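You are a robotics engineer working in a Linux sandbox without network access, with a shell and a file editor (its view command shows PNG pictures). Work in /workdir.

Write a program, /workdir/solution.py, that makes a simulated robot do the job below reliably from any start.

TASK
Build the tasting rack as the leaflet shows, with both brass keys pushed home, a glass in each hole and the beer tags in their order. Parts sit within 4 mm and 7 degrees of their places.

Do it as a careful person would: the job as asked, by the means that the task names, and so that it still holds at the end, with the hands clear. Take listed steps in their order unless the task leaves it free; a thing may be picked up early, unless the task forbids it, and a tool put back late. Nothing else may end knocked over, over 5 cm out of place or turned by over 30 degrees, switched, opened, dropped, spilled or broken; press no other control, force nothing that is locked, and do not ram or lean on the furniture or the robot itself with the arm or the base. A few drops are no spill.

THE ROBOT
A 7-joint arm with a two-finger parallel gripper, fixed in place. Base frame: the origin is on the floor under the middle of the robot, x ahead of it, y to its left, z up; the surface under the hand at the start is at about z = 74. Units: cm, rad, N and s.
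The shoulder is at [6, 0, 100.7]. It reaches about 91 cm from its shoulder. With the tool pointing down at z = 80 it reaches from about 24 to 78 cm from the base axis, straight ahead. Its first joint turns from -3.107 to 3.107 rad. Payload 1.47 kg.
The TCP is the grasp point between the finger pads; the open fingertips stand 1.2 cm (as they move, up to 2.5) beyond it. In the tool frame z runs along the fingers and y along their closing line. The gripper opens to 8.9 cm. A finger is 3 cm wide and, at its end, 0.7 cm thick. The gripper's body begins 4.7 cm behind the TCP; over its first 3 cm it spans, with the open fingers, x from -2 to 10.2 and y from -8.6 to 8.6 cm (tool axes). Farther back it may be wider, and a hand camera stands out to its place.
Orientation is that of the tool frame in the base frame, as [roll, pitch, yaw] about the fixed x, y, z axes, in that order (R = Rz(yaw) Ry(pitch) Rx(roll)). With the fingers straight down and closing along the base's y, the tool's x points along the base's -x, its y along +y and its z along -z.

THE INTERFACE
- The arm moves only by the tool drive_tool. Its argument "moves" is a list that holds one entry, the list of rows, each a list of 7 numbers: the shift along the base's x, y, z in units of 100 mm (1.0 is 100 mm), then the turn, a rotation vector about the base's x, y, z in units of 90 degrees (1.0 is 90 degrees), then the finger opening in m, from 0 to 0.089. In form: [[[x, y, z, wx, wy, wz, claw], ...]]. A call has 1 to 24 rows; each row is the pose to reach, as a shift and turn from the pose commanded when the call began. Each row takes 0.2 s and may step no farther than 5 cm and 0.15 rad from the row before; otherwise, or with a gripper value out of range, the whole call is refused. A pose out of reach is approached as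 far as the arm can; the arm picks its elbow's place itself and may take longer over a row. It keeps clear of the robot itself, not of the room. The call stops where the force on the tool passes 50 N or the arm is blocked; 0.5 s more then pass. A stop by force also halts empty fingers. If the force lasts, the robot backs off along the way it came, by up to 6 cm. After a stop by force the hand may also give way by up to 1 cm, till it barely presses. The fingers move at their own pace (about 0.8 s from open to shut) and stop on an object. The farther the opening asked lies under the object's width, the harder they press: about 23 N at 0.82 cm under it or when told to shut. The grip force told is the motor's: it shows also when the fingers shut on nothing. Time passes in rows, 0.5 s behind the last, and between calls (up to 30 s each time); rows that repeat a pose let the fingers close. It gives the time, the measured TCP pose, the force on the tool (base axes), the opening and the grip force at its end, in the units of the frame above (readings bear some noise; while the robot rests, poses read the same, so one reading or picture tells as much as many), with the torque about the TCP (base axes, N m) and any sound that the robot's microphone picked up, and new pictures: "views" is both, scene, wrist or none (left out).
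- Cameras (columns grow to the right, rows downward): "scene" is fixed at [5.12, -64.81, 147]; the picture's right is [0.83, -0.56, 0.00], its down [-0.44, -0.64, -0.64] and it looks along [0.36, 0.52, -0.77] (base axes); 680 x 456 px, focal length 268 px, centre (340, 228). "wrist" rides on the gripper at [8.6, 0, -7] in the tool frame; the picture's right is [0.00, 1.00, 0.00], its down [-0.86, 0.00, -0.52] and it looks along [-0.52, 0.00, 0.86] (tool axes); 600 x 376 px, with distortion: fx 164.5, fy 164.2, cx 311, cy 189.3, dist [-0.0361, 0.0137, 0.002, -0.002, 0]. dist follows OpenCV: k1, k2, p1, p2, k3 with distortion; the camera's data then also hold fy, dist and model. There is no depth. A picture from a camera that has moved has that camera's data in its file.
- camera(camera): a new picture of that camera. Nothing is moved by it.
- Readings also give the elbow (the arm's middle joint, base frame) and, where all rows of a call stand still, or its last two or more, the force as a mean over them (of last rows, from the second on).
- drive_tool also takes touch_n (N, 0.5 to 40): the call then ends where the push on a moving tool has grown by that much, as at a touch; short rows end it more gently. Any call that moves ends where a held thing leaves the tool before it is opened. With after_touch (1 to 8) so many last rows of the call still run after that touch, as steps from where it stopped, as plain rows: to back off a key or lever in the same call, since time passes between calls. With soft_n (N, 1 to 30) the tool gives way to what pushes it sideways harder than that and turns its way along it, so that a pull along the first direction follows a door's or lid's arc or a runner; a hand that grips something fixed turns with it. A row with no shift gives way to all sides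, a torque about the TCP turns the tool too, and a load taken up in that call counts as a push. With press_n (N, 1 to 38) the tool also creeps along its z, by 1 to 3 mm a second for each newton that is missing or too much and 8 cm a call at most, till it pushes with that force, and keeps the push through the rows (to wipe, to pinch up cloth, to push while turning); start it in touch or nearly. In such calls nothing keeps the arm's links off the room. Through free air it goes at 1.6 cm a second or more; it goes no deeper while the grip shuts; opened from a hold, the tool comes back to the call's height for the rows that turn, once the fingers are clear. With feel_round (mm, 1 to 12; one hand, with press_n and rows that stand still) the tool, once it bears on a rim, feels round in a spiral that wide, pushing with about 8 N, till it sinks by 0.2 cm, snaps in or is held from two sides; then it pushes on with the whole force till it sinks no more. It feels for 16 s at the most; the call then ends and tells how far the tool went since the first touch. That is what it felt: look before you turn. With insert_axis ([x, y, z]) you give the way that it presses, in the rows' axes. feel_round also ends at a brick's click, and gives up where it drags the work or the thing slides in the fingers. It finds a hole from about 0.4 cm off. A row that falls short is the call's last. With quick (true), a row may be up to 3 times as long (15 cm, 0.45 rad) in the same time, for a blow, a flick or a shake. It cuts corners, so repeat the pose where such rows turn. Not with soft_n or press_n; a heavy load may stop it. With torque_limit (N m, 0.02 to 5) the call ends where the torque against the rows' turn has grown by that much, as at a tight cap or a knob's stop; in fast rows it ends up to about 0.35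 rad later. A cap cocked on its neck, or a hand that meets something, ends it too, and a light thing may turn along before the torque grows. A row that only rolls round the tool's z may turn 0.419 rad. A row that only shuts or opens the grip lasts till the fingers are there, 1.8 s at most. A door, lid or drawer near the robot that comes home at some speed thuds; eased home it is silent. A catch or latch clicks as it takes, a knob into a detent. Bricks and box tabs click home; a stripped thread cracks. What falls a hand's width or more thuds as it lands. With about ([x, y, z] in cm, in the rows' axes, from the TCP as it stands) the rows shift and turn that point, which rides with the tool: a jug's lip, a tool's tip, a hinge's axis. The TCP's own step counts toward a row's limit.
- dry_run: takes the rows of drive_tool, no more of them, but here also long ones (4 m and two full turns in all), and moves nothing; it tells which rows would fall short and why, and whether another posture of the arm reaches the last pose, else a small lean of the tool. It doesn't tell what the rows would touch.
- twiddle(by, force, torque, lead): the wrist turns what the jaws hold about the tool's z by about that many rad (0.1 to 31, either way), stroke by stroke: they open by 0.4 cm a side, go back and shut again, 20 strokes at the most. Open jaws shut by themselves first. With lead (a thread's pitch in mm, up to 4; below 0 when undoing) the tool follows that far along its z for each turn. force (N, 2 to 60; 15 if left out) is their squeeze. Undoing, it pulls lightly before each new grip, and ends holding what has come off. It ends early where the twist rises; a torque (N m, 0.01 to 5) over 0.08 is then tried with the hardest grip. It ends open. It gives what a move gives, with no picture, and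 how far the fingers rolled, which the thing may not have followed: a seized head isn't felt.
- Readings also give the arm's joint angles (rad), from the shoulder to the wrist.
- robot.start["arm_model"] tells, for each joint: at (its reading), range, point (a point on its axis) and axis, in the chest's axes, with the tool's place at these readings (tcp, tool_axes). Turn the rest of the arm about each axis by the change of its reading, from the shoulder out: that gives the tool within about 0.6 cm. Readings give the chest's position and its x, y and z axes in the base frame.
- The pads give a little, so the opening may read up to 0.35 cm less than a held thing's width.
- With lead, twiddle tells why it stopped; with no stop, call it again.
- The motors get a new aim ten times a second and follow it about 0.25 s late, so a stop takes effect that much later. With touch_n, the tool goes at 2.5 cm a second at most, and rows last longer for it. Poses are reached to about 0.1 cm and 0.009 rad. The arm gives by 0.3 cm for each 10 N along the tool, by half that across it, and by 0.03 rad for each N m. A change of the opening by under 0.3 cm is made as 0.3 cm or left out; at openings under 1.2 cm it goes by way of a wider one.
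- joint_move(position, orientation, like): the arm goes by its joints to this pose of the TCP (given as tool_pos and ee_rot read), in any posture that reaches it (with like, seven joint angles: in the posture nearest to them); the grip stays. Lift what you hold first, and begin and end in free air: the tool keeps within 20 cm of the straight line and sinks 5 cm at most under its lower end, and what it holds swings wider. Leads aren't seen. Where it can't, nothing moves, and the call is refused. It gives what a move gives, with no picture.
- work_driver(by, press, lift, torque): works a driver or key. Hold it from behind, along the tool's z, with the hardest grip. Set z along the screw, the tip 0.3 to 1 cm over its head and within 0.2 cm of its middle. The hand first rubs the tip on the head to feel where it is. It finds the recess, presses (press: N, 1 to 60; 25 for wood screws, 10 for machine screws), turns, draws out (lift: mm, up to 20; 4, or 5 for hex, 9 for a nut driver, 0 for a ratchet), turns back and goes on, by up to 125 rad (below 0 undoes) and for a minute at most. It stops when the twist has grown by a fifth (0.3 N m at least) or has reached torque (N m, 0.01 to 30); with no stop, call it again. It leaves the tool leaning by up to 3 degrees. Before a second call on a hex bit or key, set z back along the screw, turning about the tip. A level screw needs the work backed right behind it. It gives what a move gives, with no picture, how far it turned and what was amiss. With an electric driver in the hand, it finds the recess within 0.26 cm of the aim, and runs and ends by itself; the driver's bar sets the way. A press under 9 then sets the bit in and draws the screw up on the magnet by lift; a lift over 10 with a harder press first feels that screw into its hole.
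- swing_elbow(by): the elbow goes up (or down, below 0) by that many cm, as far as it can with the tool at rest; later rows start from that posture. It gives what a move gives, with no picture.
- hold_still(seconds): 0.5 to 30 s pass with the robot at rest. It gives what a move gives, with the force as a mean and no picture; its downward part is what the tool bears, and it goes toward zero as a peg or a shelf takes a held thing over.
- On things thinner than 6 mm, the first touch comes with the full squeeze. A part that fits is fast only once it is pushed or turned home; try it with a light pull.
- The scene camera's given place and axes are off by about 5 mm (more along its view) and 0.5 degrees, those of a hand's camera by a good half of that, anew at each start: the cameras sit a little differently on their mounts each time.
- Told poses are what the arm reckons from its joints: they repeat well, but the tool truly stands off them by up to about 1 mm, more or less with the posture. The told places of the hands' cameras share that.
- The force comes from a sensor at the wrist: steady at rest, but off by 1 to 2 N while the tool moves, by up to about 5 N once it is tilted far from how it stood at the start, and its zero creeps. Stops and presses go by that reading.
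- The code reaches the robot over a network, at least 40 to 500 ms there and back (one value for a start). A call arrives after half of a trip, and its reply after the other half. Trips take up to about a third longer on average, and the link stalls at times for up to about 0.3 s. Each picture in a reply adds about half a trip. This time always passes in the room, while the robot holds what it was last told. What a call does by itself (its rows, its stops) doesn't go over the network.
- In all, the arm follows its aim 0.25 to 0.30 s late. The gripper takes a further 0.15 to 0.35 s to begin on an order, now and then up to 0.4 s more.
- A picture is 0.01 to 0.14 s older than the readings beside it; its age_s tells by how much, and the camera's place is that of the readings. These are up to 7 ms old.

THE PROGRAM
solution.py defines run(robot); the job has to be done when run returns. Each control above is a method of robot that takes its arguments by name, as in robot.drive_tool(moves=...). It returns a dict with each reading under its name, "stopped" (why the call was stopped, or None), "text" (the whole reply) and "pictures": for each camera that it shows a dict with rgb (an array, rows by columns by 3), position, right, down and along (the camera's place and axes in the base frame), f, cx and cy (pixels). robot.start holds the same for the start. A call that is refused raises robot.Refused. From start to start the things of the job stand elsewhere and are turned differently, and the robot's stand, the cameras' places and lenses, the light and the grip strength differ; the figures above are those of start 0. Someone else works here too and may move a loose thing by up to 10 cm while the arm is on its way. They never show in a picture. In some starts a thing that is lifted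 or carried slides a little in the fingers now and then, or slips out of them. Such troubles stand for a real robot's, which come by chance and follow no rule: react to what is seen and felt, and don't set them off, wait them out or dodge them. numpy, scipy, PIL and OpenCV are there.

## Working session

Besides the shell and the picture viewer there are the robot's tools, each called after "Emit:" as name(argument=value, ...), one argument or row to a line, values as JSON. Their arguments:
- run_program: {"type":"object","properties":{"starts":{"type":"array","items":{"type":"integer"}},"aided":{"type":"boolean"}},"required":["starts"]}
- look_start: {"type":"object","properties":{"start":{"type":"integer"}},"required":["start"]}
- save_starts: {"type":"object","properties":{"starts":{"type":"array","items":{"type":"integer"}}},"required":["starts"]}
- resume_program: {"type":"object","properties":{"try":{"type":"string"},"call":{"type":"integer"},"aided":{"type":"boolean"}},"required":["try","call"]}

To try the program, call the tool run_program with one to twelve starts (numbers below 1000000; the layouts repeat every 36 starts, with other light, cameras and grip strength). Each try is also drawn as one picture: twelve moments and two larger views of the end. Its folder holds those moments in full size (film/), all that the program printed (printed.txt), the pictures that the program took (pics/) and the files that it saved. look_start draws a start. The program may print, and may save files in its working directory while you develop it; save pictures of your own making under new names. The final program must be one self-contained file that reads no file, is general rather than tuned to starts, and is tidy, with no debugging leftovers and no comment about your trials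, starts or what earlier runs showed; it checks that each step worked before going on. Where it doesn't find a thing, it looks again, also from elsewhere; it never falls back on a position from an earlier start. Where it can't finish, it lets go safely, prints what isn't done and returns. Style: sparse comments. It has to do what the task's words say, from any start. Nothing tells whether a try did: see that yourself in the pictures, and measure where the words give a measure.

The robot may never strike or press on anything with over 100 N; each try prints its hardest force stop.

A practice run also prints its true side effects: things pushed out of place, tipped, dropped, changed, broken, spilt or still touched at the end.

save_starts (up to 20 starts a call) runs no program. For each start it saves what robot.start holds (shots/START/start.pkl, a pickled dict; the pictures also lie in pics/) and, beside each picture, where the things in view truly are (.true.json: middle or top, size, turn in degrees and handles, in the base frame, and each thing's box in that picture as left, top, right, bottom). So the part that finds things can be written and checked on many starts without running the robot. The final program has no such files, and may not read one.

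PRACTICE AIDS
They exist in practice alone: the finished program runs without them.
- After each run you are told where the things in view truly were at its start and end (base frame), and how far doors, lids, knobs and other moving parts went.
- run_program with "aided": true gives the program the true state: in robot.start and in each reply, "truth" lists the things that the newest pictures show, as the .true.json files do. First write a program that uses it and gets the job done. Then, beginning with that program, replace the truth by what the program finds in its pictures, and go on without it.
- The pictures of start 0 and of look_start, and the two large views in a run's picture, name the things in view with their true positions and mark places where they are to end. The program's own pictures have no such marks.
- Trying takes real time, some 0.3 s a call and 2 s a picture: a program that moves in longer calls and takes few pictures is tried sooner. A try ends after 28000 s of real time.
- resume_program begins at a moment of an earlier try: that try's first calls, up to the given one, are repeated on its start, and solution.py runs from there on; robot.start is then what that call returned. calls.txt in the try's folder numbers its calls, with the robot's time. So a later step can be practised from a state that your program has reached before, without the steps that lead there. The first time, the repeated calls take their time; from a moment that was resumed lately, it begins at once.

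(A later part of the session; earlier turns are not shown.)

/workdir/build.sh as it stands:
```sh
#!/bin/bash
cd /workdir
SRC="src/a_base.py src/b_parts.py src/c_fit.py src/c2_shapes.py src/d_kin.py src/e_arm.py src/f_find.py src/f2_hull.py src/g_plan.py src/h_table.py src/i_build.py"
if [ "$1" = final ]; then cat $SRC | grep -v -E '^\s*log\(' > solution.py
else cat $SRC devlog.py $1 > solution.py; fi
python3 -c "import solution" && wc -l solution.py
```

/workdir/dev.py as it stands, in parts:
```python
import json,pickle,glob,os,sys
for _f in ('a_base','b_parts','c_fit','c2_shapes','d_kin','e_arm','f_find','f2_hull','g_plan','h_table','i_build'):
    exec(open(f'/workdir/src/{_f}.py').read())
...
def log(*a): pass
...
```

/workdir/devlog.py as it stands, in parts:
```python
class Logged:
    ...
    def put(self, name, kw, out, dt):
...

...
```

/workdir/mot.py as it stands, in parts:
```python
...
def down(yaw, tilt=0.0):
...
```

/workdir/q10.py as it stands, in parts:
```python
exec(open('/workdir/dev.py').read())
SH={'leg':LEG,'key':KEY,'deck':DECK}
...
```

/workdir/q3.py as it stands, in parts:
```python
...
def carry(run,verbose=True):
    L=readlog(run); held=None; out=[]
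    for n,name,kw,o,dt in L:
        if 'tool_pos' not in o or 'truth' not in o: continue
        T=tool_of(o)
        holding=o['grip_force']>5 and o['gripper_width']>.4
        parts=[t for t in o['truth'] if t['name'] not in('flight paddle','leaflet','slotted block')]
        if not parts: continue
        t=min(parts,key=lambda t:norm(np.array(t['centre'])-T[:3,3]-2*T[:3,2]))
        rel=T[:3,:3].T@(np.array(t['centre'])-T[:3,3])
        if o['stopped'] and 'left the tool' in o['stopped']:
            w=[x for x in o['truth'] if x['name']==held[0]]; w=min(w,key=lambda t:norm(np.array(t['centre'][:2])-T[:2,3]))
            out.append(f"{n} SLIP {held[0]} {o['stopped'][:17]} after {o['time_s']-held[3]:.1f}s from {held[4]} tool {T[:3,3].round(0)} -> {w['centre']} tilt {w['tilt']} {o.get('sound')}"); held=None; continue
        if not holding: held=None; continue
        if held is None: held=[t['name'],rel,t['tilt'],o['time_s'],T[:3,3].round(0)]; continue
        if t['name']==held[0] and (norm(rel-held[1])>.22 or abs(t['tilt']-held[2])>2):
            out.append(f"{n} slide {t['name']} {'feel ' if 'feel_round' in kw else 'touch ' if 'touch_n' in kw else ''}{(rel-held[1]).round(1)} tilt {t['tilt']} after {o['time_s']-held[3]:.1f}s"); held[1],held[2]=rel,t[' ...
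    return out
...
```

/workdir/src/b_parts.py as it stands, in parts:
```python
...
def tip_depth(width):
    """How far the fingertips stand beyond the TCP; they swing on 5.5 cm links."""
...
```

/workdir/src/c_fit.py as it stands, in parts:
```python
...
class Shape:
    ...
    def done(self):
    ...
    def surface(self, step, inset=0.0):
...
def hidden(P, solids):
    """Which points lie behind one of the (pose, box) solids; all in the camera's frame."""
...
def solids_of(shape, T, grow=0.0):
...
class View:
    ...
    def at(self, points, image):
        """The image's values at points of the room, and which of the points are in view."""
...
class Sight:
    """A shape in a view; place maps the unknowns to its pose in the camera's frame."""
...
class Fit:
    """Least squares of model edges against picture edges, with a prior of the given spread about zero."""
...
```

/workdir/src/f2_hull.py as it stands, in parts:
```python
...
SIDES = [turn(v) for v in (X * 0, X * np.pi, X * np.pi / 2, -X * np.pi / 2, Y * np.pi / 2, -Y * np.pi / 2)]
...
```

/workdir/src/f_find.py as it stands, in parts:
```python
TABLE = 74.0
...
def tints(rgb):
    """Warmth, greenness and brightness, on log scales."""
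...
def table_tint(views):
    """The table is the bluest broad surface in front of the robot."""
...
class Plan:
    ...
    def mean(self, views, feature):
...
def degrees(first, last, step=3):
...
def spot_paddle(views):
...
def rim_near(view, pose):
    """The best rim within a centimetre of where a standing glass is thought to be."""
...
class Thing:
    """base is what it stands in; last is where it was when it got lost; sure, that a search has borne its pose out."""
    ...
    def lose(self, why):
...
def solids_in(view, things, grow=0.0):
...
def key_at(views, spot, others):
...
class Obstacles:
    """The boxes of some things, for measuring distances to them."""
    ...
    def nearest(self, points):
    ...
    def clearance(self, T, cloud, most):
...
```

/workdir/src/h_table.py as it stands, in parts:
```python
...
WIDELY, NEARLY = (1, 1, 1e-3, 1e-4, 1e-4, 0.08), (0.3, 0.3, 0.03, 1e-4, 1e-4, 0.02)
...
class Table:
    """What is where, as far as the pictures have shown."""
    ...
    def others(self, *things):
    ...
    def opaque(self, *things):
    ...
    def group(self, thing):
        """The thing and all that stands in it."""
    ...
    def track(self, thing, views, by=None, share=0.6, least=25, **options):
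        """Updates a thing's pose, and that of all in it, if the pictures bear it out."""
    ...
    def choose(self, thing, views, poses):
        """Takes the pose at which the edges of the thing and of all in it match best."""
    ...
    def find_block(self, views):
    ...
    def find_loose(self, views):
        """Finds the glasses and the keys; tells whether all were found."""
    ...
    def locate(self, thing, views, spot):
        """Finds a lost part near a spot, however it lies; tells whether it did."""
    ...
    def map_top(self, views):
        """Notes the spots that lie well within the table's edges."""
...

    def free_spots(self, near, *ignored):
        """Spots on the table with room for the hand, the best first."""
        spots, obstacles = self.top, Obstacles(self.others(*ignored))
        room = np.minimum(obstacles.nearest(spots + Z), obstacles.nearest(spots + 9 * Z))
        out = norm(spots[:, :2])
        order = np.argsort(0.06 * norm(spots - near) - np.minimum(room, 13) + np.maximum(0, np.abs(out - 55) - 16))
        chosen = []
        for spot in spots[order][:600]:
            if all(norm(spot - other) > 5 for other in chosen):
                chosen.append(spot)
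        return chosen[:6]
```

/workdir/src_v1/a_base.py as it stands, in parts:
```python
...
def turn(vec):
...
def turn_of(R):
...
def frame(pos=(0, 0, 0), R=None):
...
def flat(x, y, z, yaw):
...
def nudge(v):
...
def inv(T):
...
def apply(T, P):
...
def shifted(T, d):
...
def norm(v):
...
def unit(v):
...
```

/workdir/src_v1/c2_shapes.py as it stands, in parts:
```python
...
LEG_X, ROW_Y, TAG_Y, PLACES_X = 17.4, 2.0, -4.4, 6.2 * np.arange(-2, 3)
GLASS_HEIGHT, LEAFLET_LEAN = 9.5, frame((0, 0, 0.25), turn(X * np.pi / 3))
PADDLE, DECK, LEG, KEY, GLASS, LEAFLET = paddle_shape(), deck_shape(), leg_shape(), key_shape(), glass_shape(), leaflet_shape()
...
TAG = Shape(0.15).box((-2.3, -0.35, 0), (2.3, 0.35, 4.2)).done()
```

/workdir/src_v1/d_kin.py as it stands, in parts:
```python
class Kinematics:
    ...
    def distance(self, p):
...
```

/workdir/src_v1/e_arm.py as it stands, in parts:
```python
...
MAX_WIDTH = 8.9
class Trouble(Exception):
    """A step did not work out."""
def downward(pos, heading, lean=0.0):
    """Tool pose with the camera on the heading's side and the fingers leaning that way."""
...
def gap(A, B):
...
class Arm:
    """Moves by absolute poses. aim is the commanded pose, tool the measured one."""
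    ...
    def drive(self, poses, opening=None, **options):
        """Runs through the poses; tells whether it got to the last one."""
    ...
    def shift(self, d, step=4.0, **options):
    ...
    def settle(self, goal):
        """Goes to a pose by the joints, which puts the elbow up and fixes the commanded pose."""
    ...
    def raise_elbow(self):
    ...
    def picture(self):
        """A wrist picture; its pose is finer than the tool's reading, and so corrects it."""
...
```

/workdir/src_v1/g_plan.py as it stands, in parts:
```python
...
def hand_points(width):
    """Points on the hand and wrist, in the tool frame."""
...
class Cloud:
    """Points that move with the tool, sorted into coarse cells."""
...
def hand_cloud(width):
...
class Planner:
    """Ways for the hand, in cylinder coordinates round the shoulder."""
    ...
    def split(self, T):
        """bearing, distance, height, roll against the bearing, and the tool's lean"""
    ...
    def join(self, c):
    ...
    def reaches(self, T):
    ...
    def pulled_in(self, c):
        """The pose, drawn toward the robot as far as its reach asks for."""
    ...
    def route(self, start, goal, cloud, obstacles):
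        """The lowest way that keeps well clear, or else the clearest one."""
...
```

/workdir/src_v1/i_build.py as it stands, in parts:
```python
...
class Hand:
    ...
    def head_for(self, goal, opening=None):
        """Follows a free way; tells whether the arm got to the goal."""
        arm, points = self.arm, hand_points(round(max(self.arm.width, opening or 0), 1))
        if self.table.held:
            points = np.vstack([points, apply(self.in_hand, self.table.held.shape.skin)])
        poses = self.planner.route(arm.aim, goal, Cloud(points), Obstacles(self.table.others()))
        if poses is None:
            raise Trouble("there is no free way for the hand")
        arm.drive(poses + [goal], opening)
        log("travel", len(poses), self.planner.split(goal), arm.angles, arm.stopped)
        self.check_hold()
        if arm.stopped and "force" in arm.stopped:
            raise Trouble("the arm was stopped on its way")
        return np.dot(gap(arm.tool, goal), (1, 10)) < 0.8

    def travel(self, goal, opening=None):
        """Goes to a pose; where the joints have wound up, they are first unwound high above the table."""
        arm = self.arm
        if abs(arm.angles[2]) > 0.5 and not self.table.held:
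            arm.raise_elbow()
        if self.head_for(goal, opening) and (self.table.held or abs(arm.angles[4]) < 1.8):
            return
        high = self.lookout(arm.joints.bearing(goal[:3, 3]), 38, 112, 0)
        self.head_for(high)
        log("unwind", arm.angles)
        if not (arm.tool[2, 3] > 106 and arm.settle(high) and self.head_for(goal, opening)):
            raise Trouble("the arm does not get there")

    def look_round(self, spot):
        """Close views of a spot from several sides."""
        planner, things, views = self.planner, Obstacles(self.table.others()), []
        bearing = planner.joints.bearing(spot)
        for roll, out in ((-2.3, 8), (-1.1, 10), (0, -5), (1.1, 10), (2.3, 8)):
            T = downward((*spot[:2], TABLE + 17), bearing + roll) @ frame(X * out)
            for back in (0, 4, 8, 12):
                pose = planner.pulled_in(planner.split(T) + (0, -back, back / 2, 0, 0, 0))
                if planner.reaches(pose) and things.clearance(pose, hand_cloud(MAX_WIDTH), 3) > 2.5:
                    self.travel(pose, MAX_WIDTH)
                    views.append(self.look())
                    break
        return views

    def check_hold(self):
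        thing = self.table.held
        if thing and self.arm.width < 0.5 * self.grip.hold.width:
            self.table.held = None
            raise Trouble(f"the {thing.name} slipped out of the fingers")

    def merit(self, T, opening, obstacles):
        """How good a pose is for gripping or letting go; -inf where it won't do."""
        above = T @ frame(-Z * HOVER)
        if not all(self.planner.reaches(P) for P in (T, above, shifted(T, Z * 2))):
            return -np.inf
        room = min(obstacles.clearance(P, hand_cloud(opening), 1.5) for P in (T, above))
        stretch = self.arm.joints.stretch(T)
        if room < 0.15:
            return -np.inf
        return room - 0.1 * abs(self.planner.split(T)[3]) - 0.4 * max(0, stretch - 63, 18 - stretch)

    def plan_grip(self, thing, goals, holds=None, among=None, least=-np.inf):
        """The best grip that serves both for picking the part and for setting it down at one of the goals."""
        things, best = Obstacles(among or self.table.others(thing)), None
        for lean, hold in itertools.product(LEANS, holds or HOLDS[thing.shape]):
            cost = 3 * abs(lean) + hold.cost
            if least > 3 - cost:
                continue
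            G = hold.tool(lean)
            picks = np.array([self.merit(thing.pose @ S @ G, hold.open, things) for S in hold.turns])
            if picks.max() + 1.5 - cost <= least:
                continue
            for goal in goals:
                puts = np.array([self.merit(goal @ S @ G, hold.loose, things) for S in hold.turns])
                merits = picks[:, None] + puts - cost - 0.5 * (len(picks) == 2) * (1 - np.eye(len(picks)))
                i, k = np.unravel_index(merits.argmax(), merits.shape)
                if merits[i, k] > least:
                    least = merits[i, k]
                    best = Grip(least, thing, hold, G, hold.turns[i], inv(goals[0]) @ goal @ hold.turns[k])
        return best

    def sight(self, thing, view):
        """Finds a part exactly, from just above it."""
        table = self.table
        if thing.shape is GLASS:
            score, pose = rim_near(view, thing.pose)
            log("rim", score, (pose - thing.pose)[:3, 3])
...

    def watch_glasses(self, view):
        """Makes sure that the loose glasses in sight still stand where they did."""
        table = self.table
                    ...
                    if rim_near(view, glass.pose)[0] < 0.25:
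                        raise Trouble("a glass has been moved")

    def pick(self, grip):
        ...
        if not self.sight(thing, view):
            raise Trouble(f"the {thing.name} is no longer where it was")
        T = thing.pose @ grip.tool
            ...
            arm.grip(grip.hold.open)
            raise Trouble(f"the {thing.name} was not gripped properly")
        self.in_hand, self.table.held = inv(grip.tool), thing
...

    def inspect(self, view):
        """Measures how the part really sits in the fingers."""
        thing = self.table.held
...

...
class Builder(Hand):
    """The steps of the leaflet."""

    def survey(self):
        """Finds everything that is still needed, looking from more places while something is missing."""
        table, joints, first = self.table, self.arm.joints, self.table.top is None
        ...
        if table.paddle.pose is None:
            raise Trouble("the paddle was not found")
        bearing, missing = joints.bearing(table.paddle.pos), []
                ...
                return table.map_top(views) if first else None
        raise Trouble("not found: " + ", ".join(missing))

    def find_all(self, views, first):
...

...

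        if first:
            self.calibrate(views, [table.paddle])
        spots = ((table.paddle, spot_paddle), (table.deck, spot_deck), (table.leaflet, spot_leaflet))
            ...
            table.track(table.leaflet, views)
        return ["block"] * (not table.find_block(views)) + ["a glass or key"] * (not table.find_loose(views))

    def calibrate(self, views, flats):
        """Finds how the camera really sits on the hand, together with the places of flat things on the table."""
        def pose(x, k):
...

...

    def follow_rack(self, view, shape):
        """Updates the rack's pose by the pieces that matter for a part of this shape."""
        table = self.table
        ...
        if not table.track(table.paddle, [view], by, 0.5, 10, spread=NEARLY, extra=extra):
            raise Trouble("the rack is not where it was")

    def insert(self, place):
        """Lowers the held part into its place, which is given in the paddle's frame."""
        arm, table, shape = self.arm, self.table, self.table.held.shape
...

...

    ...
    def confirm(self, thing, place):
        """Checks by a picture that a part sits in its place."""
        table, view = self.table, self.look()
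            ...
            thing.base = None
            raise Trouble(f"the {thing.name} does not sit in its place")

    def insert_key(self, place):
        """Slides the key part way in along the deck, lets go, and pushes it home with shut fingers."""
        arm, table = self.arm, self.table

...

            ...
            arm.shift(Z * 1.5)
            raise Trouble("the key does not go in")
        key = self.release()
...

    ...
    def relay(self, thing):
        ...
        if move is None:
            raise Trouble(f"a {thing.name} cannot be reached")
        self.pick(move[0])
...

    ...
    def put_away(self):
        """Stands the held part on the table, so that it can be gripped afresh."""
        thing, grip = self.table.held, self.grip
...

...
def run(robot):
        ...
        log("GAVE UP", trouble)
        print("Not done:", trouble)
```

View /workdir/v/a.png

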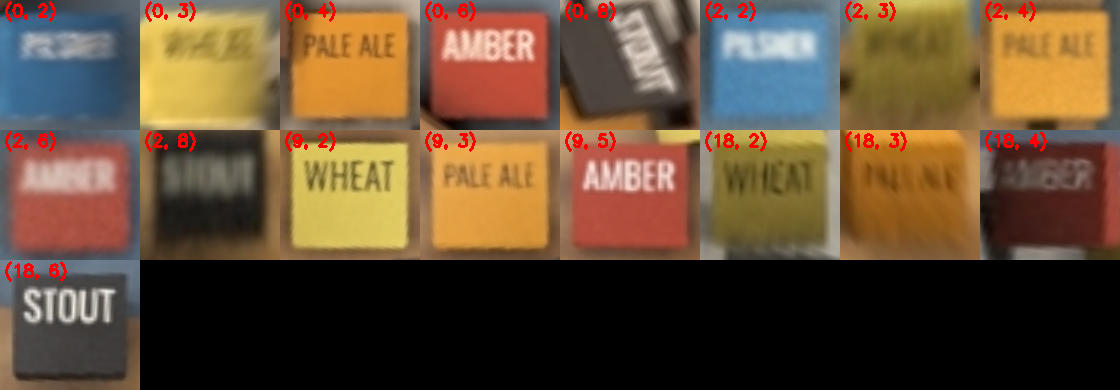

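```bash
cd /workdir && cat > src/i_grips.py <<'EOF'


class Hold:
    """Jaws set for a part of some width; slack is how far the measured width may differ."""

    def __init__(self, width, slack=0.35, loose=1.2):
        self.width, self.slack = width, slack
        self.open, self.loose = round(width + 1.65 + slack, 1), round(width + loose, 1)


class TopHold(Hold):
    """A hold on an upright part: where and how deep the pads bite, and how low the tips may go."""

    def __init__(self, width, heading, bite, depth, floor, turns, corner=0.0, cost=0.0, **jaws):
        super().__init__(width, **jaws)
        self.heading, self.bite, self.depth, self.floor, self.corner, self.cost = heading, bite, depth, floor, corner, cost
        self.turns = [flat(0, 0, 0, 2 * np.pi * k / turns) for k in range(turns)]

    def tool(self, lean):
        """The tool's pose in the part's frame."""
        back = (self.corner * np.clip(lean / 0.5, -1, 1), 0, self.depth - tip_depth(self.width))
        T = downward(self.bite, self.heading, lean) @ frame(back)
        return shifted(T, Z * max(0, self.floor - apply(T, hand_points(self.width))[:, 2].min()))


HOLDS = {LEG: [TopHold(1.2, np.pi / 2, (0, 0, 6.0), 1.6, 4.2, 2), TopHold(3.0, 0, (0, 0, 6.0), 1.4, 4.2, 2, cost=1.0)],
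         TAG: [TopHold(0.7, 0, (0, 0, 3.2), 1.3, 1.7, 2), TopHold(4.6, np.pi / 2, (0, 0, 3.7), 0.5, 2.0, 2, cost=1.5, loose=0.7)],
         DECK: [TopHold(6.0, 0, (0, 0, -0.45), 0.5, -0.95, 2)],
         KEY: [TopHold(1.4, heading, (1.05, 0, 1.25), 0.9, 0.35, 1, 0.7) for heading in (0, np.pi)],
         GLASS: [TopHold(5.2, 0, (0, 0, GLASS_HEIGHT), 2.0, 0, 24)]}
KEY_TOP_HOLDS = [TopHold(1.6, heading, (1.05, 0, 1.5), 0.6, 1.0, 1, 0.9, 0.5 + 0.5 * abs(np.sin(2 * heading)), slack=0.6, loose=1.6)
                 for heading in degrees(0, 360, 22.5)]
LEANS = [0] + [s * a for a in (0.15, 0.3, 0.45, 0.6, 0.72, 0.85) for s in (1, -1)] + [0.95, 1.05]
Grip = collections.namedtuple("Grip", "merit thing hold tool pick_turn put_turn")

# For fallen parts: the boxes whose faces take the pads, each with its closing axis, and the sides that a part rests on.
PADS = {KEY: [(axis, KEY.boxes[0]) for axis in range(3)] + [(0, np.array([(-1.75, -0.4, 0), (1.75, 0.4, 0.8)]))],
        LEG: [(axis, box) for axis in (0, 1) for box in LEG.boxes[:2]],
        TAG: [(axis, TAG.boxes[0]) for axis in range(3)],
        GLASS: [(0, np.array([(-2.4, -0.3, 3), (2.4, 0.3, 9.2)]))],
        DECK: []}
RESTS = {KEY: SIDES[2:5], LEG: SIDES[4:6], TAG: SIDES[2:6], GLASS: [], DECK: []}


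def pinches(shape, ups):
    """Holds and tool poses that keep the hand off the table with each of ups pointing up; the firmest come first."""
    body, found = shape.surface(0.3), []
    for axis, (lo, hi) in PADS[shape]:
        across, centre = np.eye(3)[axis], (lo + hi) / 2
        hold = Hold(round((hi - lo)[axis], 1), slack=0.5)
        hand = np.vstack([hand_points(hold.width), hand_points(hold.open)])
        margin = np.interp(hand[:, 2], (-4, -1), (0.6, 0.13))
        face = np.stack(np.meshgrid(*[[0] if k == axis else np.arange(lo[k] + 0.05, hi[k], 0.1) - centre[k] for k in range(3)]), -1)
        proud = (np.abs((body - centre) @ across) > hold.width / 2 + 0.05) & (shape is not GLASS)
        for angle, side in itertools.product(degrees(0, 360, 5), (across, -across)):
            ahead = turn(across * angle) @ np.eye(3)[axis - 1]
            R, steep = np.c_[np.cross(side, ahead), side, ahead], -np.array(ups) @ ahead
            if steep.min() < 0.48:
                continue
            room = np.array([(hand @ R.T @ up - margin).min() + centre @ up - (body @ up).min() for up in ups])
            local, pad, tip = (body - centre) @ R, face.reshape(-1, 3) @ R, tip_depth(hold.width)
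            for aside in np.arange(-4, 4.1, 0.4):
                in_way = local[proud & (np.abs(local[:, 0] - aside) < 1.7), 2]
                depth = min(((room + aside * np.array(ups) @ R[:, 0]) / steep).min(), local[:, 2].min() + 3.8,
                            in_way.min(initial=9) - tip - 0.2, pad[:, 2].max() - tip + 0.3)
                bite = pad[(np.abs(pad[:, 0] - aside) < 1.25) & (np.abs(pad[:, 2] - depth - tip + 1.25) < 1.25)]
                if len(bite) >= 20:
                    firm = min(len(bite), 150) ** 0.5 / 6 - 0.1 * norm(centre + R @ bite.mean(0) - shape.middle) + steep.min()
                    found.append((firm, hold, frame(centre + R @ (aside, 0, depth), R)))
    return sorted(found, key=lambda c: -c[0])
EOF
cat > src/j_hand.py <<'EOF'


HOVER = 4.5


class Hand:
    """Looks, travels, picks up and sets down."""

    def __init__(self, robot):
        self.arm, self.table = Arm(robot), Table()
        self.planner = Planner(self.arm.joints)
        self.mount, self.tint, self.in_hand, self.grip = np.eye(4), None, None, None

    def look(self):
        view = self.arm.picture()
        view.pose = view.told @ self.mount
        if self.tint is None:
            self.tint = table_tint([view])
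        view.tint = tints(view.rgb) - self.tint
        return view

    def lookout(self, bearing, distance, height, lean, roll=0.0):
        return self.planner.join(np.array([bearing, distance, height, roll, 0, -lean]))

    def head_for(self, goal, opening=None):
        """Follows a free way; tells whether the arm got to the goal."""
        arm, points = self.arm, hand_points(round(max(self.arm.width, opening or 0), 1))
        if self.table.held:
            points = np.vstack([points, apply(self.in_hand, self.table.held.shape.skin)])
        poses = self.planner.route(arm.aim, goal, Cloud(points), Obstacles(self.table.others()))
        if poses is None:
            raise Trouble("there is no free way for the hand")
        arm.drive(poses + [goal], opening)
        log("travel", len(poses), self.planner.split(goal), arm.angles, arm.stopped and arm.stopped[:60])
        self.check_hold()
        if arm.stopped and "force" in arm.stopped:
            self.table.known = False
            raise Trouble("the arm was stopped on its way")
        return np.dot(gap(arm.tool, goal), (1, 10)) < 0.8

    def travel(self, goal, opening=None):
        """Goes to a pose; where the joints have wound up, they are first unwound high above the table."""
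        arm = self.arm
        if abs(arm.angles[2]) > 0.5 and not self.table.held:
            arm.raise_elbow()
        leaning = goal[2, 2] > -0.9
        if self.head_for(goal, opening) and (self.table.held or leaning or abs(arm.angles[4]) < 1.8):
            return
        high = self.lookout(arm.joints.bearing(goal[:3, 3]), 38, 112, 0)
        self.head_for(high)
        log("unwind", arm.angles)
        if not (arm.tool[2, 3] > 106 and arm.settle(high) and self.head_for(goal, opening)):
            raise Trouble("the arm does not get there")

    def look_round(self, spot):
        """Close views of a spot from several sides."""
        planner, things, views = self.planner, Obstacles(self.table.others()), []
        bearing = planner.joints.bearing(spot)
        for roll, out in ((-2.3, 8), (-1.1, 10), (0, -5), (1.1, 10), (2.3, 8)):
            T = downward((*spot[:2], TABLE + 17), bearing + roll) @ frame(X * out)
            for back in (0, 4, 8, 12):
                pose = planner.pulled_in(planner.split(T) + (0, -back, back / 2, 0, 0, 0))
                if planner.reaches(pose) and things.clearance(pose, hand_cloud(MAX_WIDTH), 3) > 2.5:
                    self.travel(pose, MAX_WIDTH)
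                    views.append(self.look())
                    break
        return views

    def search(self, thing):
        """Looks for a lost part where it was last, then all round; gives the views that showed it."""
        table, last = self.table, apply(thing.last, thing.shape.middle)
        around = [last + turn(Z * a) @ X * 20 for a in degrees(0, 360, 60)]
        for spot in [last] + [p for p in around if norm((table.top - p)[:, :2]).min() < 6]:
            views = self.look_round(spot)
            if len(views) > 1 and table.locate(thing, views, spot):
                if norm((thing.middle - spot)[:2]) > 7:
                    thing.last, spot, thing.pose = thing.pose, thing.middle, None
                    views += self.look_round(spot)
                    if not table.locate(thing, views, spot):
                        continue
                thing.sure = norm(thing.middle - last) < 0.5
                log("dump", "found", thing.name, thing.pose)
                return views
        raise Trouble(f"the {thing.name} was not found")

    def check_hold(self):
        arm, thing = self.arm, self.table.held
        if thing and (arm.width < 0.5 * self.grip.hold.width or "left the tool" in (arm.stopped or "")):
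            thing.pose, self.table.held = arm.tool @ self.in_hand, None
            raise thing.lose("slipped out of the fingers")

    def merit(self, T, opening, obstacles):
        """How good a pose is for gripping or letting go; -inf where it won't do."""
        above = T @ frame(-Z * HOVER)
        if not all(self.planner.reaches(P) for P in (T, above, shifted(T, Z * 2))):
            return -np.inf
        room = min(obstacles.clearance(P, hand_cloud(opening), 1.5) for P in (T, above))
        stretch = self.arm.joints.stretch(T)
        if room < 0.12 or (hand_points(opening) @ T[2, :3]).min() + T[2, 3] < TABLE + 0.05:
            return -np.inf
        return room - 0.1 * abs(self.planner.split(T)[3]) - 0.4 * max(0, stretch - 63, 18 - stretch)

    def plan_grip(self, thing, goals, holds=None, among=None, least=-np.inf):
        """The best grip that serves both for picking the part and for setting it down at one of the goals."""
        things, best = Obstacles(among or self.table.others(thing)), None
        for lean, hold in itertools.product(LEANS, holds or HOLDS[thing.shape]):
            cost = 3 * abs(lean) + hold.cost
            if least > 3 - cost:
                continue
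            G = hold.tool(lean)
            picks = np.array([self.merit(thing.pose @ S @ G, hold.open, things) for S in hold.turns])
            if picks.max() + 1.5 - cost <= least:
                continue
            for goal in goals:
                puts = np.array([self.merit(goal @ S @ G, hold.loose, things) for S in hold.turns])
                merits = picks[:, None] + puts - cost - 0.5 * (len(picks) == 2) * (1 - np.eye(len(picks)))
                i, k = np.unravel_index(merits.argmax(), merits.shape)
                if merits[i, k] > least:
                    least = merits[i, k]
                    best = Grip(least, thing, hold, G, hold.turns[i], inv(goals[0]) @ goal @ hold.turns[k])
        return best

    def plan_pinch(self, thing, side, among):
        """A grip on a fallen part, and a pose on the given side in which to set it down."""
        things, picks = Obstacles(among or self.table.others(thing)), []
        for firm, hold, G in pinches(thing.shape, [thing.pose[2, :3], side[2]]):
            if len(picks) < 60:
                merit = self.merit(thing.pose @ G, hold.open, things)
                picks += [(firm + 0.6 * min(merit, 0.8), hold, G)] * int(merit > -np.inf)
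        for goals in self.table.resting_places(thing, side, thing.middle) if picks else ():
            for score, hold, G in sorted(picks, key=lambda c: -c[0])[:10]:
                merit, goal = max(((self.merit(goal @ G, hold.loose, things), goal) for goal in goals), key=lambda c: c[0])
                if merit > 0:
                    return Grip(score, thing, hold, G, np.eye(4), np.eye(4)), goal

    def plan_move(self, thing, among=None):
        """A grip and a free place for standing a part upright, or else for laying it so that this can be done next."""
        if thing.pose[2, 2] > 0.9:
            for goals in self.table.resting_places(thing, SIDES[0], thing.middle):
                grip = self.plan_grip(thing, goals, HOLDS[thing.shape] + KEY_TOP_HOLDS * (thing.shape is KEY), among)
                if grip:
                    return grip, goals[0] @ grip.put_turn
        sides = [SIDES[0]] + sorted(RESTS[thing.shape], key=lambda side: -side[2] @ thing.pose[2, :3]) * (not thing.upright)
        if thing.shape is GLASS and not thing.upright:
            sides.append(thing.pose[:3, :3])
        return next(filter(None, (self.plan_pinch(thing, side, among) for side in sides)), None)

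    def sight(self, thing, view):
        """Finds a part exactly, from just above it."""
        table = self.table
        if thing.shape is GLASS and thing.upright:
            score, pose = rim_near(view, thing.pose)
            log("rim", score, (pose - thing.pose)[:3, 3])
            thing.pose = pose if score > 0.5 else thing.pose
            return score > 0.5
        if thing.base is table.block:
            table.known = table.track(table.block, [view], table.group(table.block), spread=NEARLY)
            return table.known and table.track(thing, [view], least=10, spread=(.07, .07, .01, 1e-4, 1e-4, .01), reaches=(2, 1.5, 1.5))
        if thing.upright:
            return table.track(thing, [view], least=15, spread=(.3, .3, 1e-3, 1e-4, 1e-4, .1))
        return table.track(thing, [view], least=15, spread=(.1, .1, .02, .005, .005, .02), reaches=(3, 2, 1.5, 1.5))

    def watch_glasses(self, view):
        """Makes sure that the loose glasses in sight still stand where they did."""
        table = self.table
        for glass in table.others():
            if glass.shape is GLASS and glass.base is None and glass.upright and not glass.sure:
                rim = apply(glass.pose, GLASS.P)
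                ahead = rim.mean(0) - view.pose[:3, 3]
                seen = view.at(rim, view.tint)[1] & ~hidden(apply(inv(view.pose), rim), solids_in(view, table.opaque(), 0.3))
                if seen.mean() > 0.9 and norm(ahead) < 40 and unit(ahead)[2] < -0.3 and rim_near(view, glass.pose)[0] < 0.25:
                    raise glass.lose("has been moved")

    def pick(self, grip):
        arm, table, thing, self.grip = self.arm, self.table, grip.thing, grip
        log("pick", thing.name, thing.pos, grip.merit, grip.hold.width, self.planner.split(thing.pose @ grip.pick_turn @ grip.tool))
        thing.pose = thing.pose @ grip.pick_turn
        hover = thing.pose @ grip.tool @ frame(-Z * HOVER)
        if thing.shape is not GLASS and any(t.base is None and norm(t.pos - thing.pos) < 22 for t in table.glasses):
            self.travel(self.planner.pulled_in(self.planner.split(shifted(hover, Z * 8))), grip.hold.open)
            self.watch_glasses(self.look())
        self.travel(hover, grip.hold.open)
        view = self.look()
        self.watch_glasses(view)
        if not (self.sight(thing, view) or thing.sure):
            raise thing.lose("is no longer where it was")
        T, thing.sure = thing.pose @ grip.tool, False
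        arm.move(T @ frame(-Z * (HOVER - 0.5)))
        arm.move(T, step=0.5, touch_n=6)
        if gap(arm.tool, T)[0] < 0.35:
            arm.grip(0)
        log("grip", arm.width, arm.force, gap(arm.tool, T))
        if abs(arm.width - grip.hold.width) > grip.hold.slack:
            arm.grip(grip.hold.open)
            self.back_off()
            raise thing.lose("was not gripped properly")
        self.in_hand, table.held = inv(grip.tool), thing
        arm.drive([shifted(arm.aim, Z * up) for up in (0.5, 1, 1.5, 2, 2.7, 3.5)])
        log("lift", arm.width, arm.force, arm.stopped)
        self.check_hold()

    def inspect(self, view):
        """Measures how the part really sits in the fingers."""
        thing, held = self.table.held, inv(view.pose) @ self.arm.tool
        if thing.shape is not GLASS:
            fit = Fit([Sight(view, thing.shape, lambda x: held @ nudge(x) @ self.in_hand, masked=thing.shape is DECK)],
                      (0.1, 0.05, 0.05, 0.005, 0.01, 0.005), (3, 2, 1.5, 1.5))
            log("inhand", thing.name, fit.x, fit.share, fit.matches)
            self.in_hand = nudge(fit.x) @ self.in_hand

    def lower(self, T, step=0.25, touch=4):
        """Lowers the held part to a little below a pose or to a touch; gives the height that is left."""
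        self.arm.move(shifted(T, -Z * 0.45), step=step, touch_n=touch)
        log("lower", (self.arm.tool - T)[:3, 3], self.arm.force, self.arm.stopped and self.arm.stopped[:30])
        self.check_hold()
        return (self.arm.tool - T)[2, 3]

    def release(self):
        arm, thing = self.arm, self.table.held
        thing.pose, thing.base, self.table.held = arm.tool @ self.in_hand, None, None
        arm.grip(self.grip.hold.loose)
        return thing

    def back_off(self):
        self.arm.move(self.arm.aim @ frame(-Z * HOVER), step=1.5)

    def set_down(self, pose):
        """Sets the held part on the table, and checks that it stays as it was put."""
        self.travel(shifted(pose @ inv(self.in_hand), Z * 3))
        self.inspect(self.look())
        T = pose @ inv(self.in_hand)
        self.arm.move(shifted(T, Z * 2.8))
        self.lower(T, 0.2, 3)
        thing = self.release()
        self.back_off()
        thing.pose, view = pose, self.look()
        if thing.shape is KEY and thing.upright:
            score, pose = key_at([view], thing.pos, self.table.opaque(thing))
            thing.pose = pose if score > 0.45 else thing.pose
        if not self.sight(thing, view):
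            raise thing.lose("did not stay as it was put")

    def put_away(self):
        """Stands the held part on the table, so that it can be gripped afresh."""
        table, things, spot = self.table, Obstacles(self.table.others()), self.arm.tool[:3, 3]
        for side in (SIDES[0], (self.arm.tool @ self.in_hand)[:3, :3]):
            for goals in table.resting_places(table.held, side, spot):
                merits = [self.merit(goal @ inv(self.in_hand), self.grip.hold.loose, things) for goal in goals]
                if max(merits) > 0:
                    return self.set_down(goals[np.argmax(merits)])
        raise Trouble(f"there is no room to set the {table.held.name} down")

    def relay(self, thing):
        """Sets a part down where there is room for the hand, or else the part that is in the way of that."""
        table, move = self.table, self.plan_move(thing)
        if move is None:
            near = [t for t in table.others(thing, table.deck) if t in table.parts and t.base is not table.paddle]
            near.sort(key=lambda t: norm(t.middle - thing.middle))
            if near and self.plan_move(thing, table.others(thing, *near)):
                freeing = [t for t in near[:4] if self.plan_move(thing, table.others(thing, t))]
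                move = next(filter(None, map(self.plan_move, freeing + near[:4])), None)
        if move is None:
            raise thing.lose("cannot be reached")
        self.pick(move[0])
        self.set_down(move[1])
        return move[0].thing
EOF
cat > src/k_build.py <<'EOF'


LEG_PLACES, DECK_PLACE = [frame((x, ROW_Y, 0)) for x in (-LEG_X, LEG_X)], frame((0, ROW_Y, 5))
KEY_PLACES, KEY_HANDOVER = [flat(-17.65, ROW_Y, 5, np.pi), flat(17.65, ROW_Y, 5, 0)], 1.05
ENTRY = {LEG: 1.05, TAG: 1.1, DECK: 3.75, GLASS: 5.0}
SEATED = {LEG: 0.6, TAG: 0.6, DECK: 1.2, GLASS: 2.2}
PECKS = 0.12 * np.array([(0, 0), (1, 0), (-1, 0), (0, 1), (0, -1), (1, 1), (-1, -1), (1, -1), (-1, 1), (2.2, 0), (-2.2, 0),
                         (2.2, 1), (-2.2, -1), (2.2, -1), (-2.2, 1), (0, 2), (0, -2)])
Step = collections.namedtuple("Step", "name place things")


class Builder(Hand):
    """The steps of the leaflet."""

    def __init__(self, robot):
        super().__init__(robot)
        table, self.relaid = self.table, set()
        self.steps = [Step("leg", place, table.legs) for place in LEG_PLACES] + [Step("deck", DECK_PLACE, [table.deck])]
        self.steps += [Step("key", place, table.keys) for place in KEY_PLACES]
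        self.steps += [Step(tag.name, frame((x, TAG_Y, -1.1)), [tag]) for x, tag in zip(PLACES_X, table.tags)]
        self.steps += [Step("glass", frame((x, ROW_Y, 0)), table.glasses) for x in PLACES_X]

    def open_steps(self):
        paddle = self.table.paddle
        return [step for step in self.steps if not any(
            t.base is paddle and norm(t.pos - apply(paddle.pose, step.place[:3, 3])) < 1 for t in step.things)]

    def survey(self):
        """Finds everything that is still needed, looking from more places while something is missing."""
        table, joints, first = self.table, self.arm.joints, self.table.top is None
        views, table.known = [], not first
        if first:
            for bearing in (np.clip(joints.bearing(self.arm.tool[:3, 3]), -0.3, 0.3), 0.7, -0.7):
                self.arm.settle(self.lookout(bearing, 42, 108, 0.5))
                views.append(self.look())
                if table.choose(table.paddle, views, [p for _, p in spot_paddle(views)]):
                    break
        if table.paddle.pose is None:
            raise Trouble("the paddle was not found")
        bearing, missing = joints.bearing(table.paddle.pos), []
        for tour in (((-0.5, 54, 0.45), (-0.8, 42, 0.1), (0, 38, 0.3), (0.6, 48, 0.35)),
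                     ((0.9, 40, 0.1), (0.2, 58, 0.4), (-0.3, 36, 0), (-0.9, 58, 0.3), (-1.3, 42, 0.2))):
            for turned, out, lean in tour:
                self.travel(self.lookout(bearing + turned, out, 106, lean), MAX_WIDTH)
                views.append(self.look())
            missing = self.find_all(views, first)
            if not missing:
                table.known = True
                return table.map_top(views) if first else None
        raise Trouble("not found: " + ", ".join(missing))

    def find_all(self, views, first):
        table, joints = self.table, self.arm.joints

        def find(thing, spot):
            known = [] if thing.pose is None else [thing.pose]
            return table.choose(thing, views, known) or table.choose(thing, views, [p for _, p in spot(views)])

        if first:
            self.calibrate(views, [table.paddle])
        spots = [(table.paddle, spot_paddle), (table.leaflet, spot_leaflet)] + [(table.deck, spot_deck)] * first
        missing = [thing.name for thing, spot in spots if not find(thing, spot)]
        if missing:
            return missing
        if first:
            close = []
            for roll in (-1.9, 0, 1.9):
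                self.travel(self.lookout(joints.bearing(table.paddle.pos), joints.distance(table.paddle.pos) - 6, 91, 0, roll))
                close.append(self.look())
            self.calibrate(views + close, [table.paddle, table.deck])
            table.track(table.leaflet, views)
        return ["block"] * (not table.find_block(views)) + ["a glass or key"] * (first and not table.find_loose(views))

    def calibrate(self, views, flats):
        """Finds how the camera really sits on the hand, together with the places of flat things on the table."""
        def pose(x, k):
            return flats[k].pose @ flat(x[7 + 3 * k], x[8 + 3 * k], x[6], x[9 + 3 * k])

        fit = Fit([Sight(v, thing.shape, lambda x, v=v, k=k: inv(v.told @ nudge(x)) @ pose(x, k))
                   for v in views for k, thing in enumerate(flats)],
                  [0.3] * 3 + [0.008] * 3 + [0.05] + [1, 1, 0.1] * len(flats), (7, 6, 4, 3, 2, 1.5, 1.5),
                  np.r_[self.mount[:3, 3], turn_of(self.mount), np.zeros(1 + 3 * len(flats))])
        log("calibrate", fit.x, fit.share)
        self.mount = nudge(fit.x)
        for k, thing in enumerate(flats):
            thing.pose = pose(fit.x, k)
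        for view in views:
            view.pose = view.told @ self.mount

    def follow_rack(self, view, shape):
        """Updates the rack's pose by the pieces that matter for a part of this shape."""
        table = self.table
        by = [table.paddle] + [t for t in table.legs + [table.deck] * (shape is not TAG) if t.base is table.paddle]
        extra = solids_of(table.held.shape, inv(view.pose) @ self.arm.tool @ self.in_hand, 0.1) if table.held else []
        table.known = table.track(table.paddle, [view], by, 0.5, 10, spread=NEARLY, extra=extra)
        if not table.known:
            raise Trouble("the rack is not where it was")

    def line_up(self, place):
        """Brings the held part over its place by a picture; gives the tool's pose with the part seated."""
        paddle, shape = self.table.paddle, self.table.held.shape
        above = Z * (ENTRY[shape] + 2.6)
        aside = -6.5 * paddle.pose[:3, 1] * np.sign(paddle.pose[:3, 1] @ paddle.pos) * (shape is DECK)
        self.travel(shifted(paddle.pose @ place @ inv(self.in_hand), above + aside))
        view = self.look()
        self.inspect(view)
        self.follow_rack(view, shape)
        T = paddle.pose @ place @ inv(self.in_hand)
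        self.arm.move(shifted(T, above - Z * 0.3), step=2, wait=1)
        self.check_hold()
        return T

    def insert(self, place):
        """Lowers the held part into its place, which is given in the paddle's frame."""
        thing = self.table.held
        T = self.line_up(place)
        if self.lower(T) > SEATED[thing.shape] and not self.feel_in(place, T):
            self.arm.shift(Z * (ENTRY[thing.shape] + 1), step=0.5)
            raise Trouble(f"the {thing.name} does not go in")
        self.release()
        self.back_off()
        self.confirm(thing, place)

    def feel_in(self, place, T):
        """Measures beside the slot how far the part has slid in the fingers, then tries spots round the aim."""
        arm, shape = self.arm, self.table.held.shape
        axes = self.table.paddle.pose[:3, :2].T[[0, 1] if shape is TAG else [1, 0]]
        arm.shift(Z * (ENTRY[shape] + 0.4), step=0.5)
        if shape in (LEG, TAG):
            arm.shift(0.6 * axes[1])
            slid = self.lower(shifted(T, 0.6 * axes[1]), 0.2) - ENTRY[shape]
            log("slid", slid)
            self.in_hand = inv(T) @ shifted(T @ self.in_hand, -Z * slid * (slid > 0.2))
            arm.shift(Z * 0.6, step=0.5)
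        T = self.line_up(place)
        for peck in PECKS * (1 if shape in (LEG, TAG) else 2):
            aim = shifted(T, peck @ axes)
            arm.move(shifted(aim, Z * (arm.aim - aim)[2, 3]), wait=1)
            left = self.lower(aim, 0.2)
            if left < SEATED[shape]:
                return True
            arm.shift(Z * max(0.5, ENTRY[shape] + 0.5 - left), step=0.5)
        return False

    def confirm(self, thing, place):
        """Checks by a picture that a part sits in its place."""
        table, view = self.table, self.look()
        thing.pose, thing.base = table.paddle.pose @ place, table.paddle
        self.follow_rack(view, thing.shape)
        wanted = thing.pose
        if thing.shape is GLASS:
            seen = self.sight(thing, view)
        else:
            seen = table.track(thing, [view], least=10, share=0.5, spread=(.1, .1, .05, .01, .01, .01), reaches=(3, 2, 1.5))
        log("confirm", thing.name, seen, gap(thing.pose, wanted))
        if not seen or gap(thing.pose, wanted)[0] > (0.22 if thing.shape is KEY else 0.35):
            raise thing.lose("does not sit in its place")

    def insert_key(self, place):
        """Slides the key part way in along the deck, lets go, and pushes it home with shut fingers."""
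        arm, table = self.arm, self.table

        def key_out(out, aside=0.0, up=0.0):
            return table.paddle.pose @ place @ frame((out, aside, up)) @ inv(self.in_hand)

        self.travel(key_out(2.6, up=2.2))
        view = self.look()
        self.inspect(view)
        self.follow_rack(view, KEY)
        arm.move(key_out(2.5, up=1.9))
        if self.lower(key_out(2.5, up=1.1), 0.2, 2) < -0.3:
            self.lower(key_out(2.5, up=0.15), 0.08, 2)
        up = max((arm.tool - key_out(2.5))[2, 3], -0.15) + 0.06
        for aside, higher in ((0, 0), (0.13, 0), (-0.13, 0), (0, 0.12), (0.26, 0.05), (-0.26, 0.05)):
            arm.move(key_out(2.5, aside, up + higher), step=0.3)
            arm.move(key_out(KEY_HANDOVER, aside, up + higher), step=0.1, touch_n=4)
            self.check_hold()
            log("slide", (inv(table.paddle.pose @ place) @ arm.tool @ self.in_hand)[:3, 3])
            if (inv(table.paddle.pose @ place) @ arm.tool @ self.in_hand)[0, 3] < 1.4:
                key = self.release()
                arm.shift(3 * (table.paddle.pose @ place)[:3, 0], step=1)
                return self.push_home(key, place)
        arm.move(key_out(2.6, up=up + 0.2), step=0.5)
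        arm.shift(Z * 1.5)
        raise Trouble("the key does not go in")

    def pusher(self, place):
        """The tool's pose with shut fingers behind a key that is home."""
        home, things = self.table.paddle.pose @ place, Obstacles([self.table.leaflet])
        poses = [home @ frame(X * 2.1) @ hold.tool(0) for hold in HOLDS[KEY]]
        return max(poses, key=lambda T: max(self.merit(T, 0, things), -9) - gap(T, self.arm.aim)[1])

    def push_home(self, key, place):
        arm, out, pusher = self.arm, (self.table.paddle.pose @ place)[:3, 0], self.pusher(place)
        arm.move(shifted(pusher, out * 1.7), opening=0, wait=3)
        arm.move(pusher, step=0.1, touch_n=3)
        log("home", (arm.tool - pusher)[:3, 3] @ out, arm.force, arm.stopped and arm.stopped[:30])
        arm.shift(out * 1.0, opening=3.0)
        self.back_off()
        self.confirm(key, place)

    def reclaim(self, thing):
        """Finds a lost part, takes it as done if it sits in an open place, and checks the rack round it."""
        table, views = self.table, self.search(thing)
        self.check_rack(views, [t for t in table.group(table.paddle)[1:] if norm(t.middle - thing.middle) < 4 + thing.shape.size / 2])
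        for step in self.open_steps():
            for turned in HOLDS[thing.shape][0].turns if thing in step.things else ():
                place = step.place @ turned
                off = inv(table.paddle.pose @ place) @ thing.pose
                far, angle = norm(apply(off, thing.shape.middle) - thing.shape.middle), norm(turn_of(off))
                if thing.shape is KEY and 0.2 < off[0, 3] < 1.5 and norm(off[1:3, 3]) < 0.35 and angle < 0.3:
                    self.travel(self.pusher(place) @ frame(-Z * HOVER) + 0, 0)
                    return self.push_home(thing, place)
                if far < 0.35 and (thing.upright if thing.shape is GLASS else angle < 0.1):
                    thing.pose, thing.base = table.paddle.pose @ place, table.paddle
                    return

    def check_rack(self, views, things):
        """Marks as lost those parts of the rack that the views don't show in their places."""
        for thing in things:
            if thing.shape is GLASS:
                gone = max(rim_near(view, thing.pose)[0] for view in views) < 0.3
            else:
                fit, move = self.table.fit([thing], views, (.1, .1, .05, .01, .01, .01), (3, 2, 1.5))
                gone = fit.samples > 20 and (fit.share < 0.4 or norm(fit.x[:3]) > 0.25)
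            log("check", thing.name, gone)
            if gone and not thing.sure:
                thing.lose("is out of place")

    def awkward_key(self):
        """A key that the hand could hardly take once the legs and the deck stand."""
        table = self.table
        fixed = [table.paddle, table.leaflet] + [Thing("", step.things[0].shape, table.paddle.pose @ step.place) for step in self.steps[:3]]
        for key in (t for t in table.keys if t not in self.relaid):
            later = self.plan_move(key, fixed)
            if not later or later[0].merit < 0:
                now = self.plan_move(key, fixed[:2])
                if now and (not later or now[0].merit > later[0].merit + 0.5):
                    return key

    def fill(self, step):
        """Puts a part into the step's place, or first sets it where it can be gripped for that."""
        table, shape = self.table, step.things[0].shape
        goal = table.paddle.pose @ step.place @ frame(X * KEY_HANDOVER * (shape is KEY))
        loose = sorted((t for t in step.things if t.base is not table.paddle), key=lambda t: -self.arm.joints.distance(t.pos))

        def first_grip(**options):
            return next(filter(None, (self.plan_grip(t, [goal], **options) for t in loose)), None)

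        grip = first_grip(least=0.3)
        if not grip and (shape is not KEY or loose[-1] in self.relaid):
            grip = first_grip()
        if not grip:
            return self.relaid.add(self.relay(loose[-1]))
        self.pick(grip)
        (self.insert_key if shape is KEY else self.insert)(step.place @ grip.put_turn)

    def astray(self, thing):
        """Whether a loose part has fallen over or lies on the rack."""
        rack = Obstacles(self.table.group(self.table.paddle))
        return thing.base is None and (not thing.upright or rack.nearest(apply(thing.pose, thing.shape.skin) - Z * 0.3).min() < -0.1)

    def review(self):
        """Looks the finished rack over from above; tells whether everything is in its place."""
        paddle, joints, views = self.table.paddle, self.arm.joints, []
        for x in (-16, 16):
            spot = apply(paddle.pose, (x, ROW_Y, 0))
            self.travel(self.lookout(joints.bearing(spot), joints.distance(spot) - 9, TABLE + 22, 0), MAX_WIDTH)
            views.append(self.look())
        self.table.track(paddle, views, [paddle, self.table.deck], spread=NEARLY)
        self.check_rack(views, self.table.parts)
        return not self.open_steps()

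    def act(self):
        """Does the next thing that is due; tells whether the job is done."""
        table = self.table
        if table.held:
            return self.put_away()
        if not table.known:
            return self.survey()
        for thing in table.parts:
            if thing.pose is None:
                return self.reclaim(thing)
        steps = self.open_steps()
        if not steps:
            return self.review()
        for thing in table.parts:
            if self.astray(thing) and not (thing is table.deck and steps[0].name == "deck"):
                self.relay(thing)
                return False
        key = len(steps) == len(self.steps) and self.awkward_key()
        return self.relaid.add(self.relay(key)) if key else self.fill(steps[0])

    def build(self, patience=18):
        """Works till the job is done, or till that many actions in a row have brought it no further."""
        fewest, idle = len(self.steps), 0
        while idle < patience:
            try:
                if self.act():
                    return True
            except (Trouble, self.arm.robot.Refused) as trouble:
                log("TROUBLE", trouble, self.arm.stopped)
                print("Trouble:", trouble)
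            left = len(self.open_steps())
            fewest, idle = (left, 0) if left < fewest else (fewest, idle + 1)
        return False

    def give_up(self):
        """Lets go of what is held once it rests on something, and takes the hand up."""
        arm = self.arm
        if self.table.held:
            arm.shift(Z * (TABLE - arm.aim[2, 3]), step=0.4, touch_n=4)
            self.release()
            self.back_off()
        arm.shift(Z * max(0, TABLE + 20 - arm.aim[2, 3]), step=1, touch_n=10)


def run(robot):
    builder = Builder(robot)
    if not builder.build():
        log("GAVE UP")
        builder.give_up()
        print("Not done:", ", ".join(step.name for step in builder.open_steps()) or "the last check of the rack")
EOF
python3 - <<'EOF'
def sub(path, old, new, count=1):
    s=open(path).read(); assert old in s, (path, old); open(path,'w').write(s.replace(old,new,count))
s=open('/workdir/src/h_table.py').read()
s=s[:s.index('    def free_spots')]+'''    def resting_places(self, thing, side, near):
        """For each of the spots with most room for the hand, the poses in which a part can lie there on a side."""
        spots, obstacles, shape = self.top, Obstacles(self.others(thing)), thing.shape
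        room = np.minimum(obstacles.nearest(spots + Z), obstacles.nearest(spots + 9 * Z))
        cost = 0.06 * norm(spots - near) - np.minimum(room, 13) + np.maximum(0, np.abs(norm(spots[:, :2]) - 55) - 16)
        lying, top, chosen = frame((0, 0, 0), side) @ frame(-shape.middle), cKDTree(spots[:, :2]), []
        lying[2, 3] -= apply(lying, shape.skin)[:, 2].min()

        def fits(pose):
            points = apply(pose, shape.skin)
            return obstacles.nearest(points).min() > 1.5 and top.query(points[:, :2])[0].max() < 4

        for spot in spots[np.argsort(cost)][:2500]:
            if len(chosen) < 8 and all(norm(spot - other) > 5 for other in chosen):
                poses = [flat(*spot, yaw) @ lying for yaw in degrees(0, 360, 360 if shape is GLASS and side[2, 2] > 0.99 else 30)]
                poses = list(filter(fits, poses))
                if poses:
                    chosen.append(spot)
                    yield poses
'''
open('/workdir/src/h_table.py','w').write(s)
sub('/workdir/src/k_build.py','''self.travel(self.pusher(place) @ frame(-Z * HOVER) + 0, 0)''','''self.travel(shifted(self.pusher(place), (table.paddle.pose @ place)[:3, 0] * 1.7 + Z * 3), 0)''')
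sub('/workdir/build.sh','src/i_build.py','src/i_grips.py src/j_hand.py src/k_build.py')
sub('/workdir/dev.py',"'i_build'","'i_grips','j_hand','k_build'")
EOF
mv src/i_build.py src_v1/i_build_old.py; ./build.sh
```

```text
1837 solution.py
```

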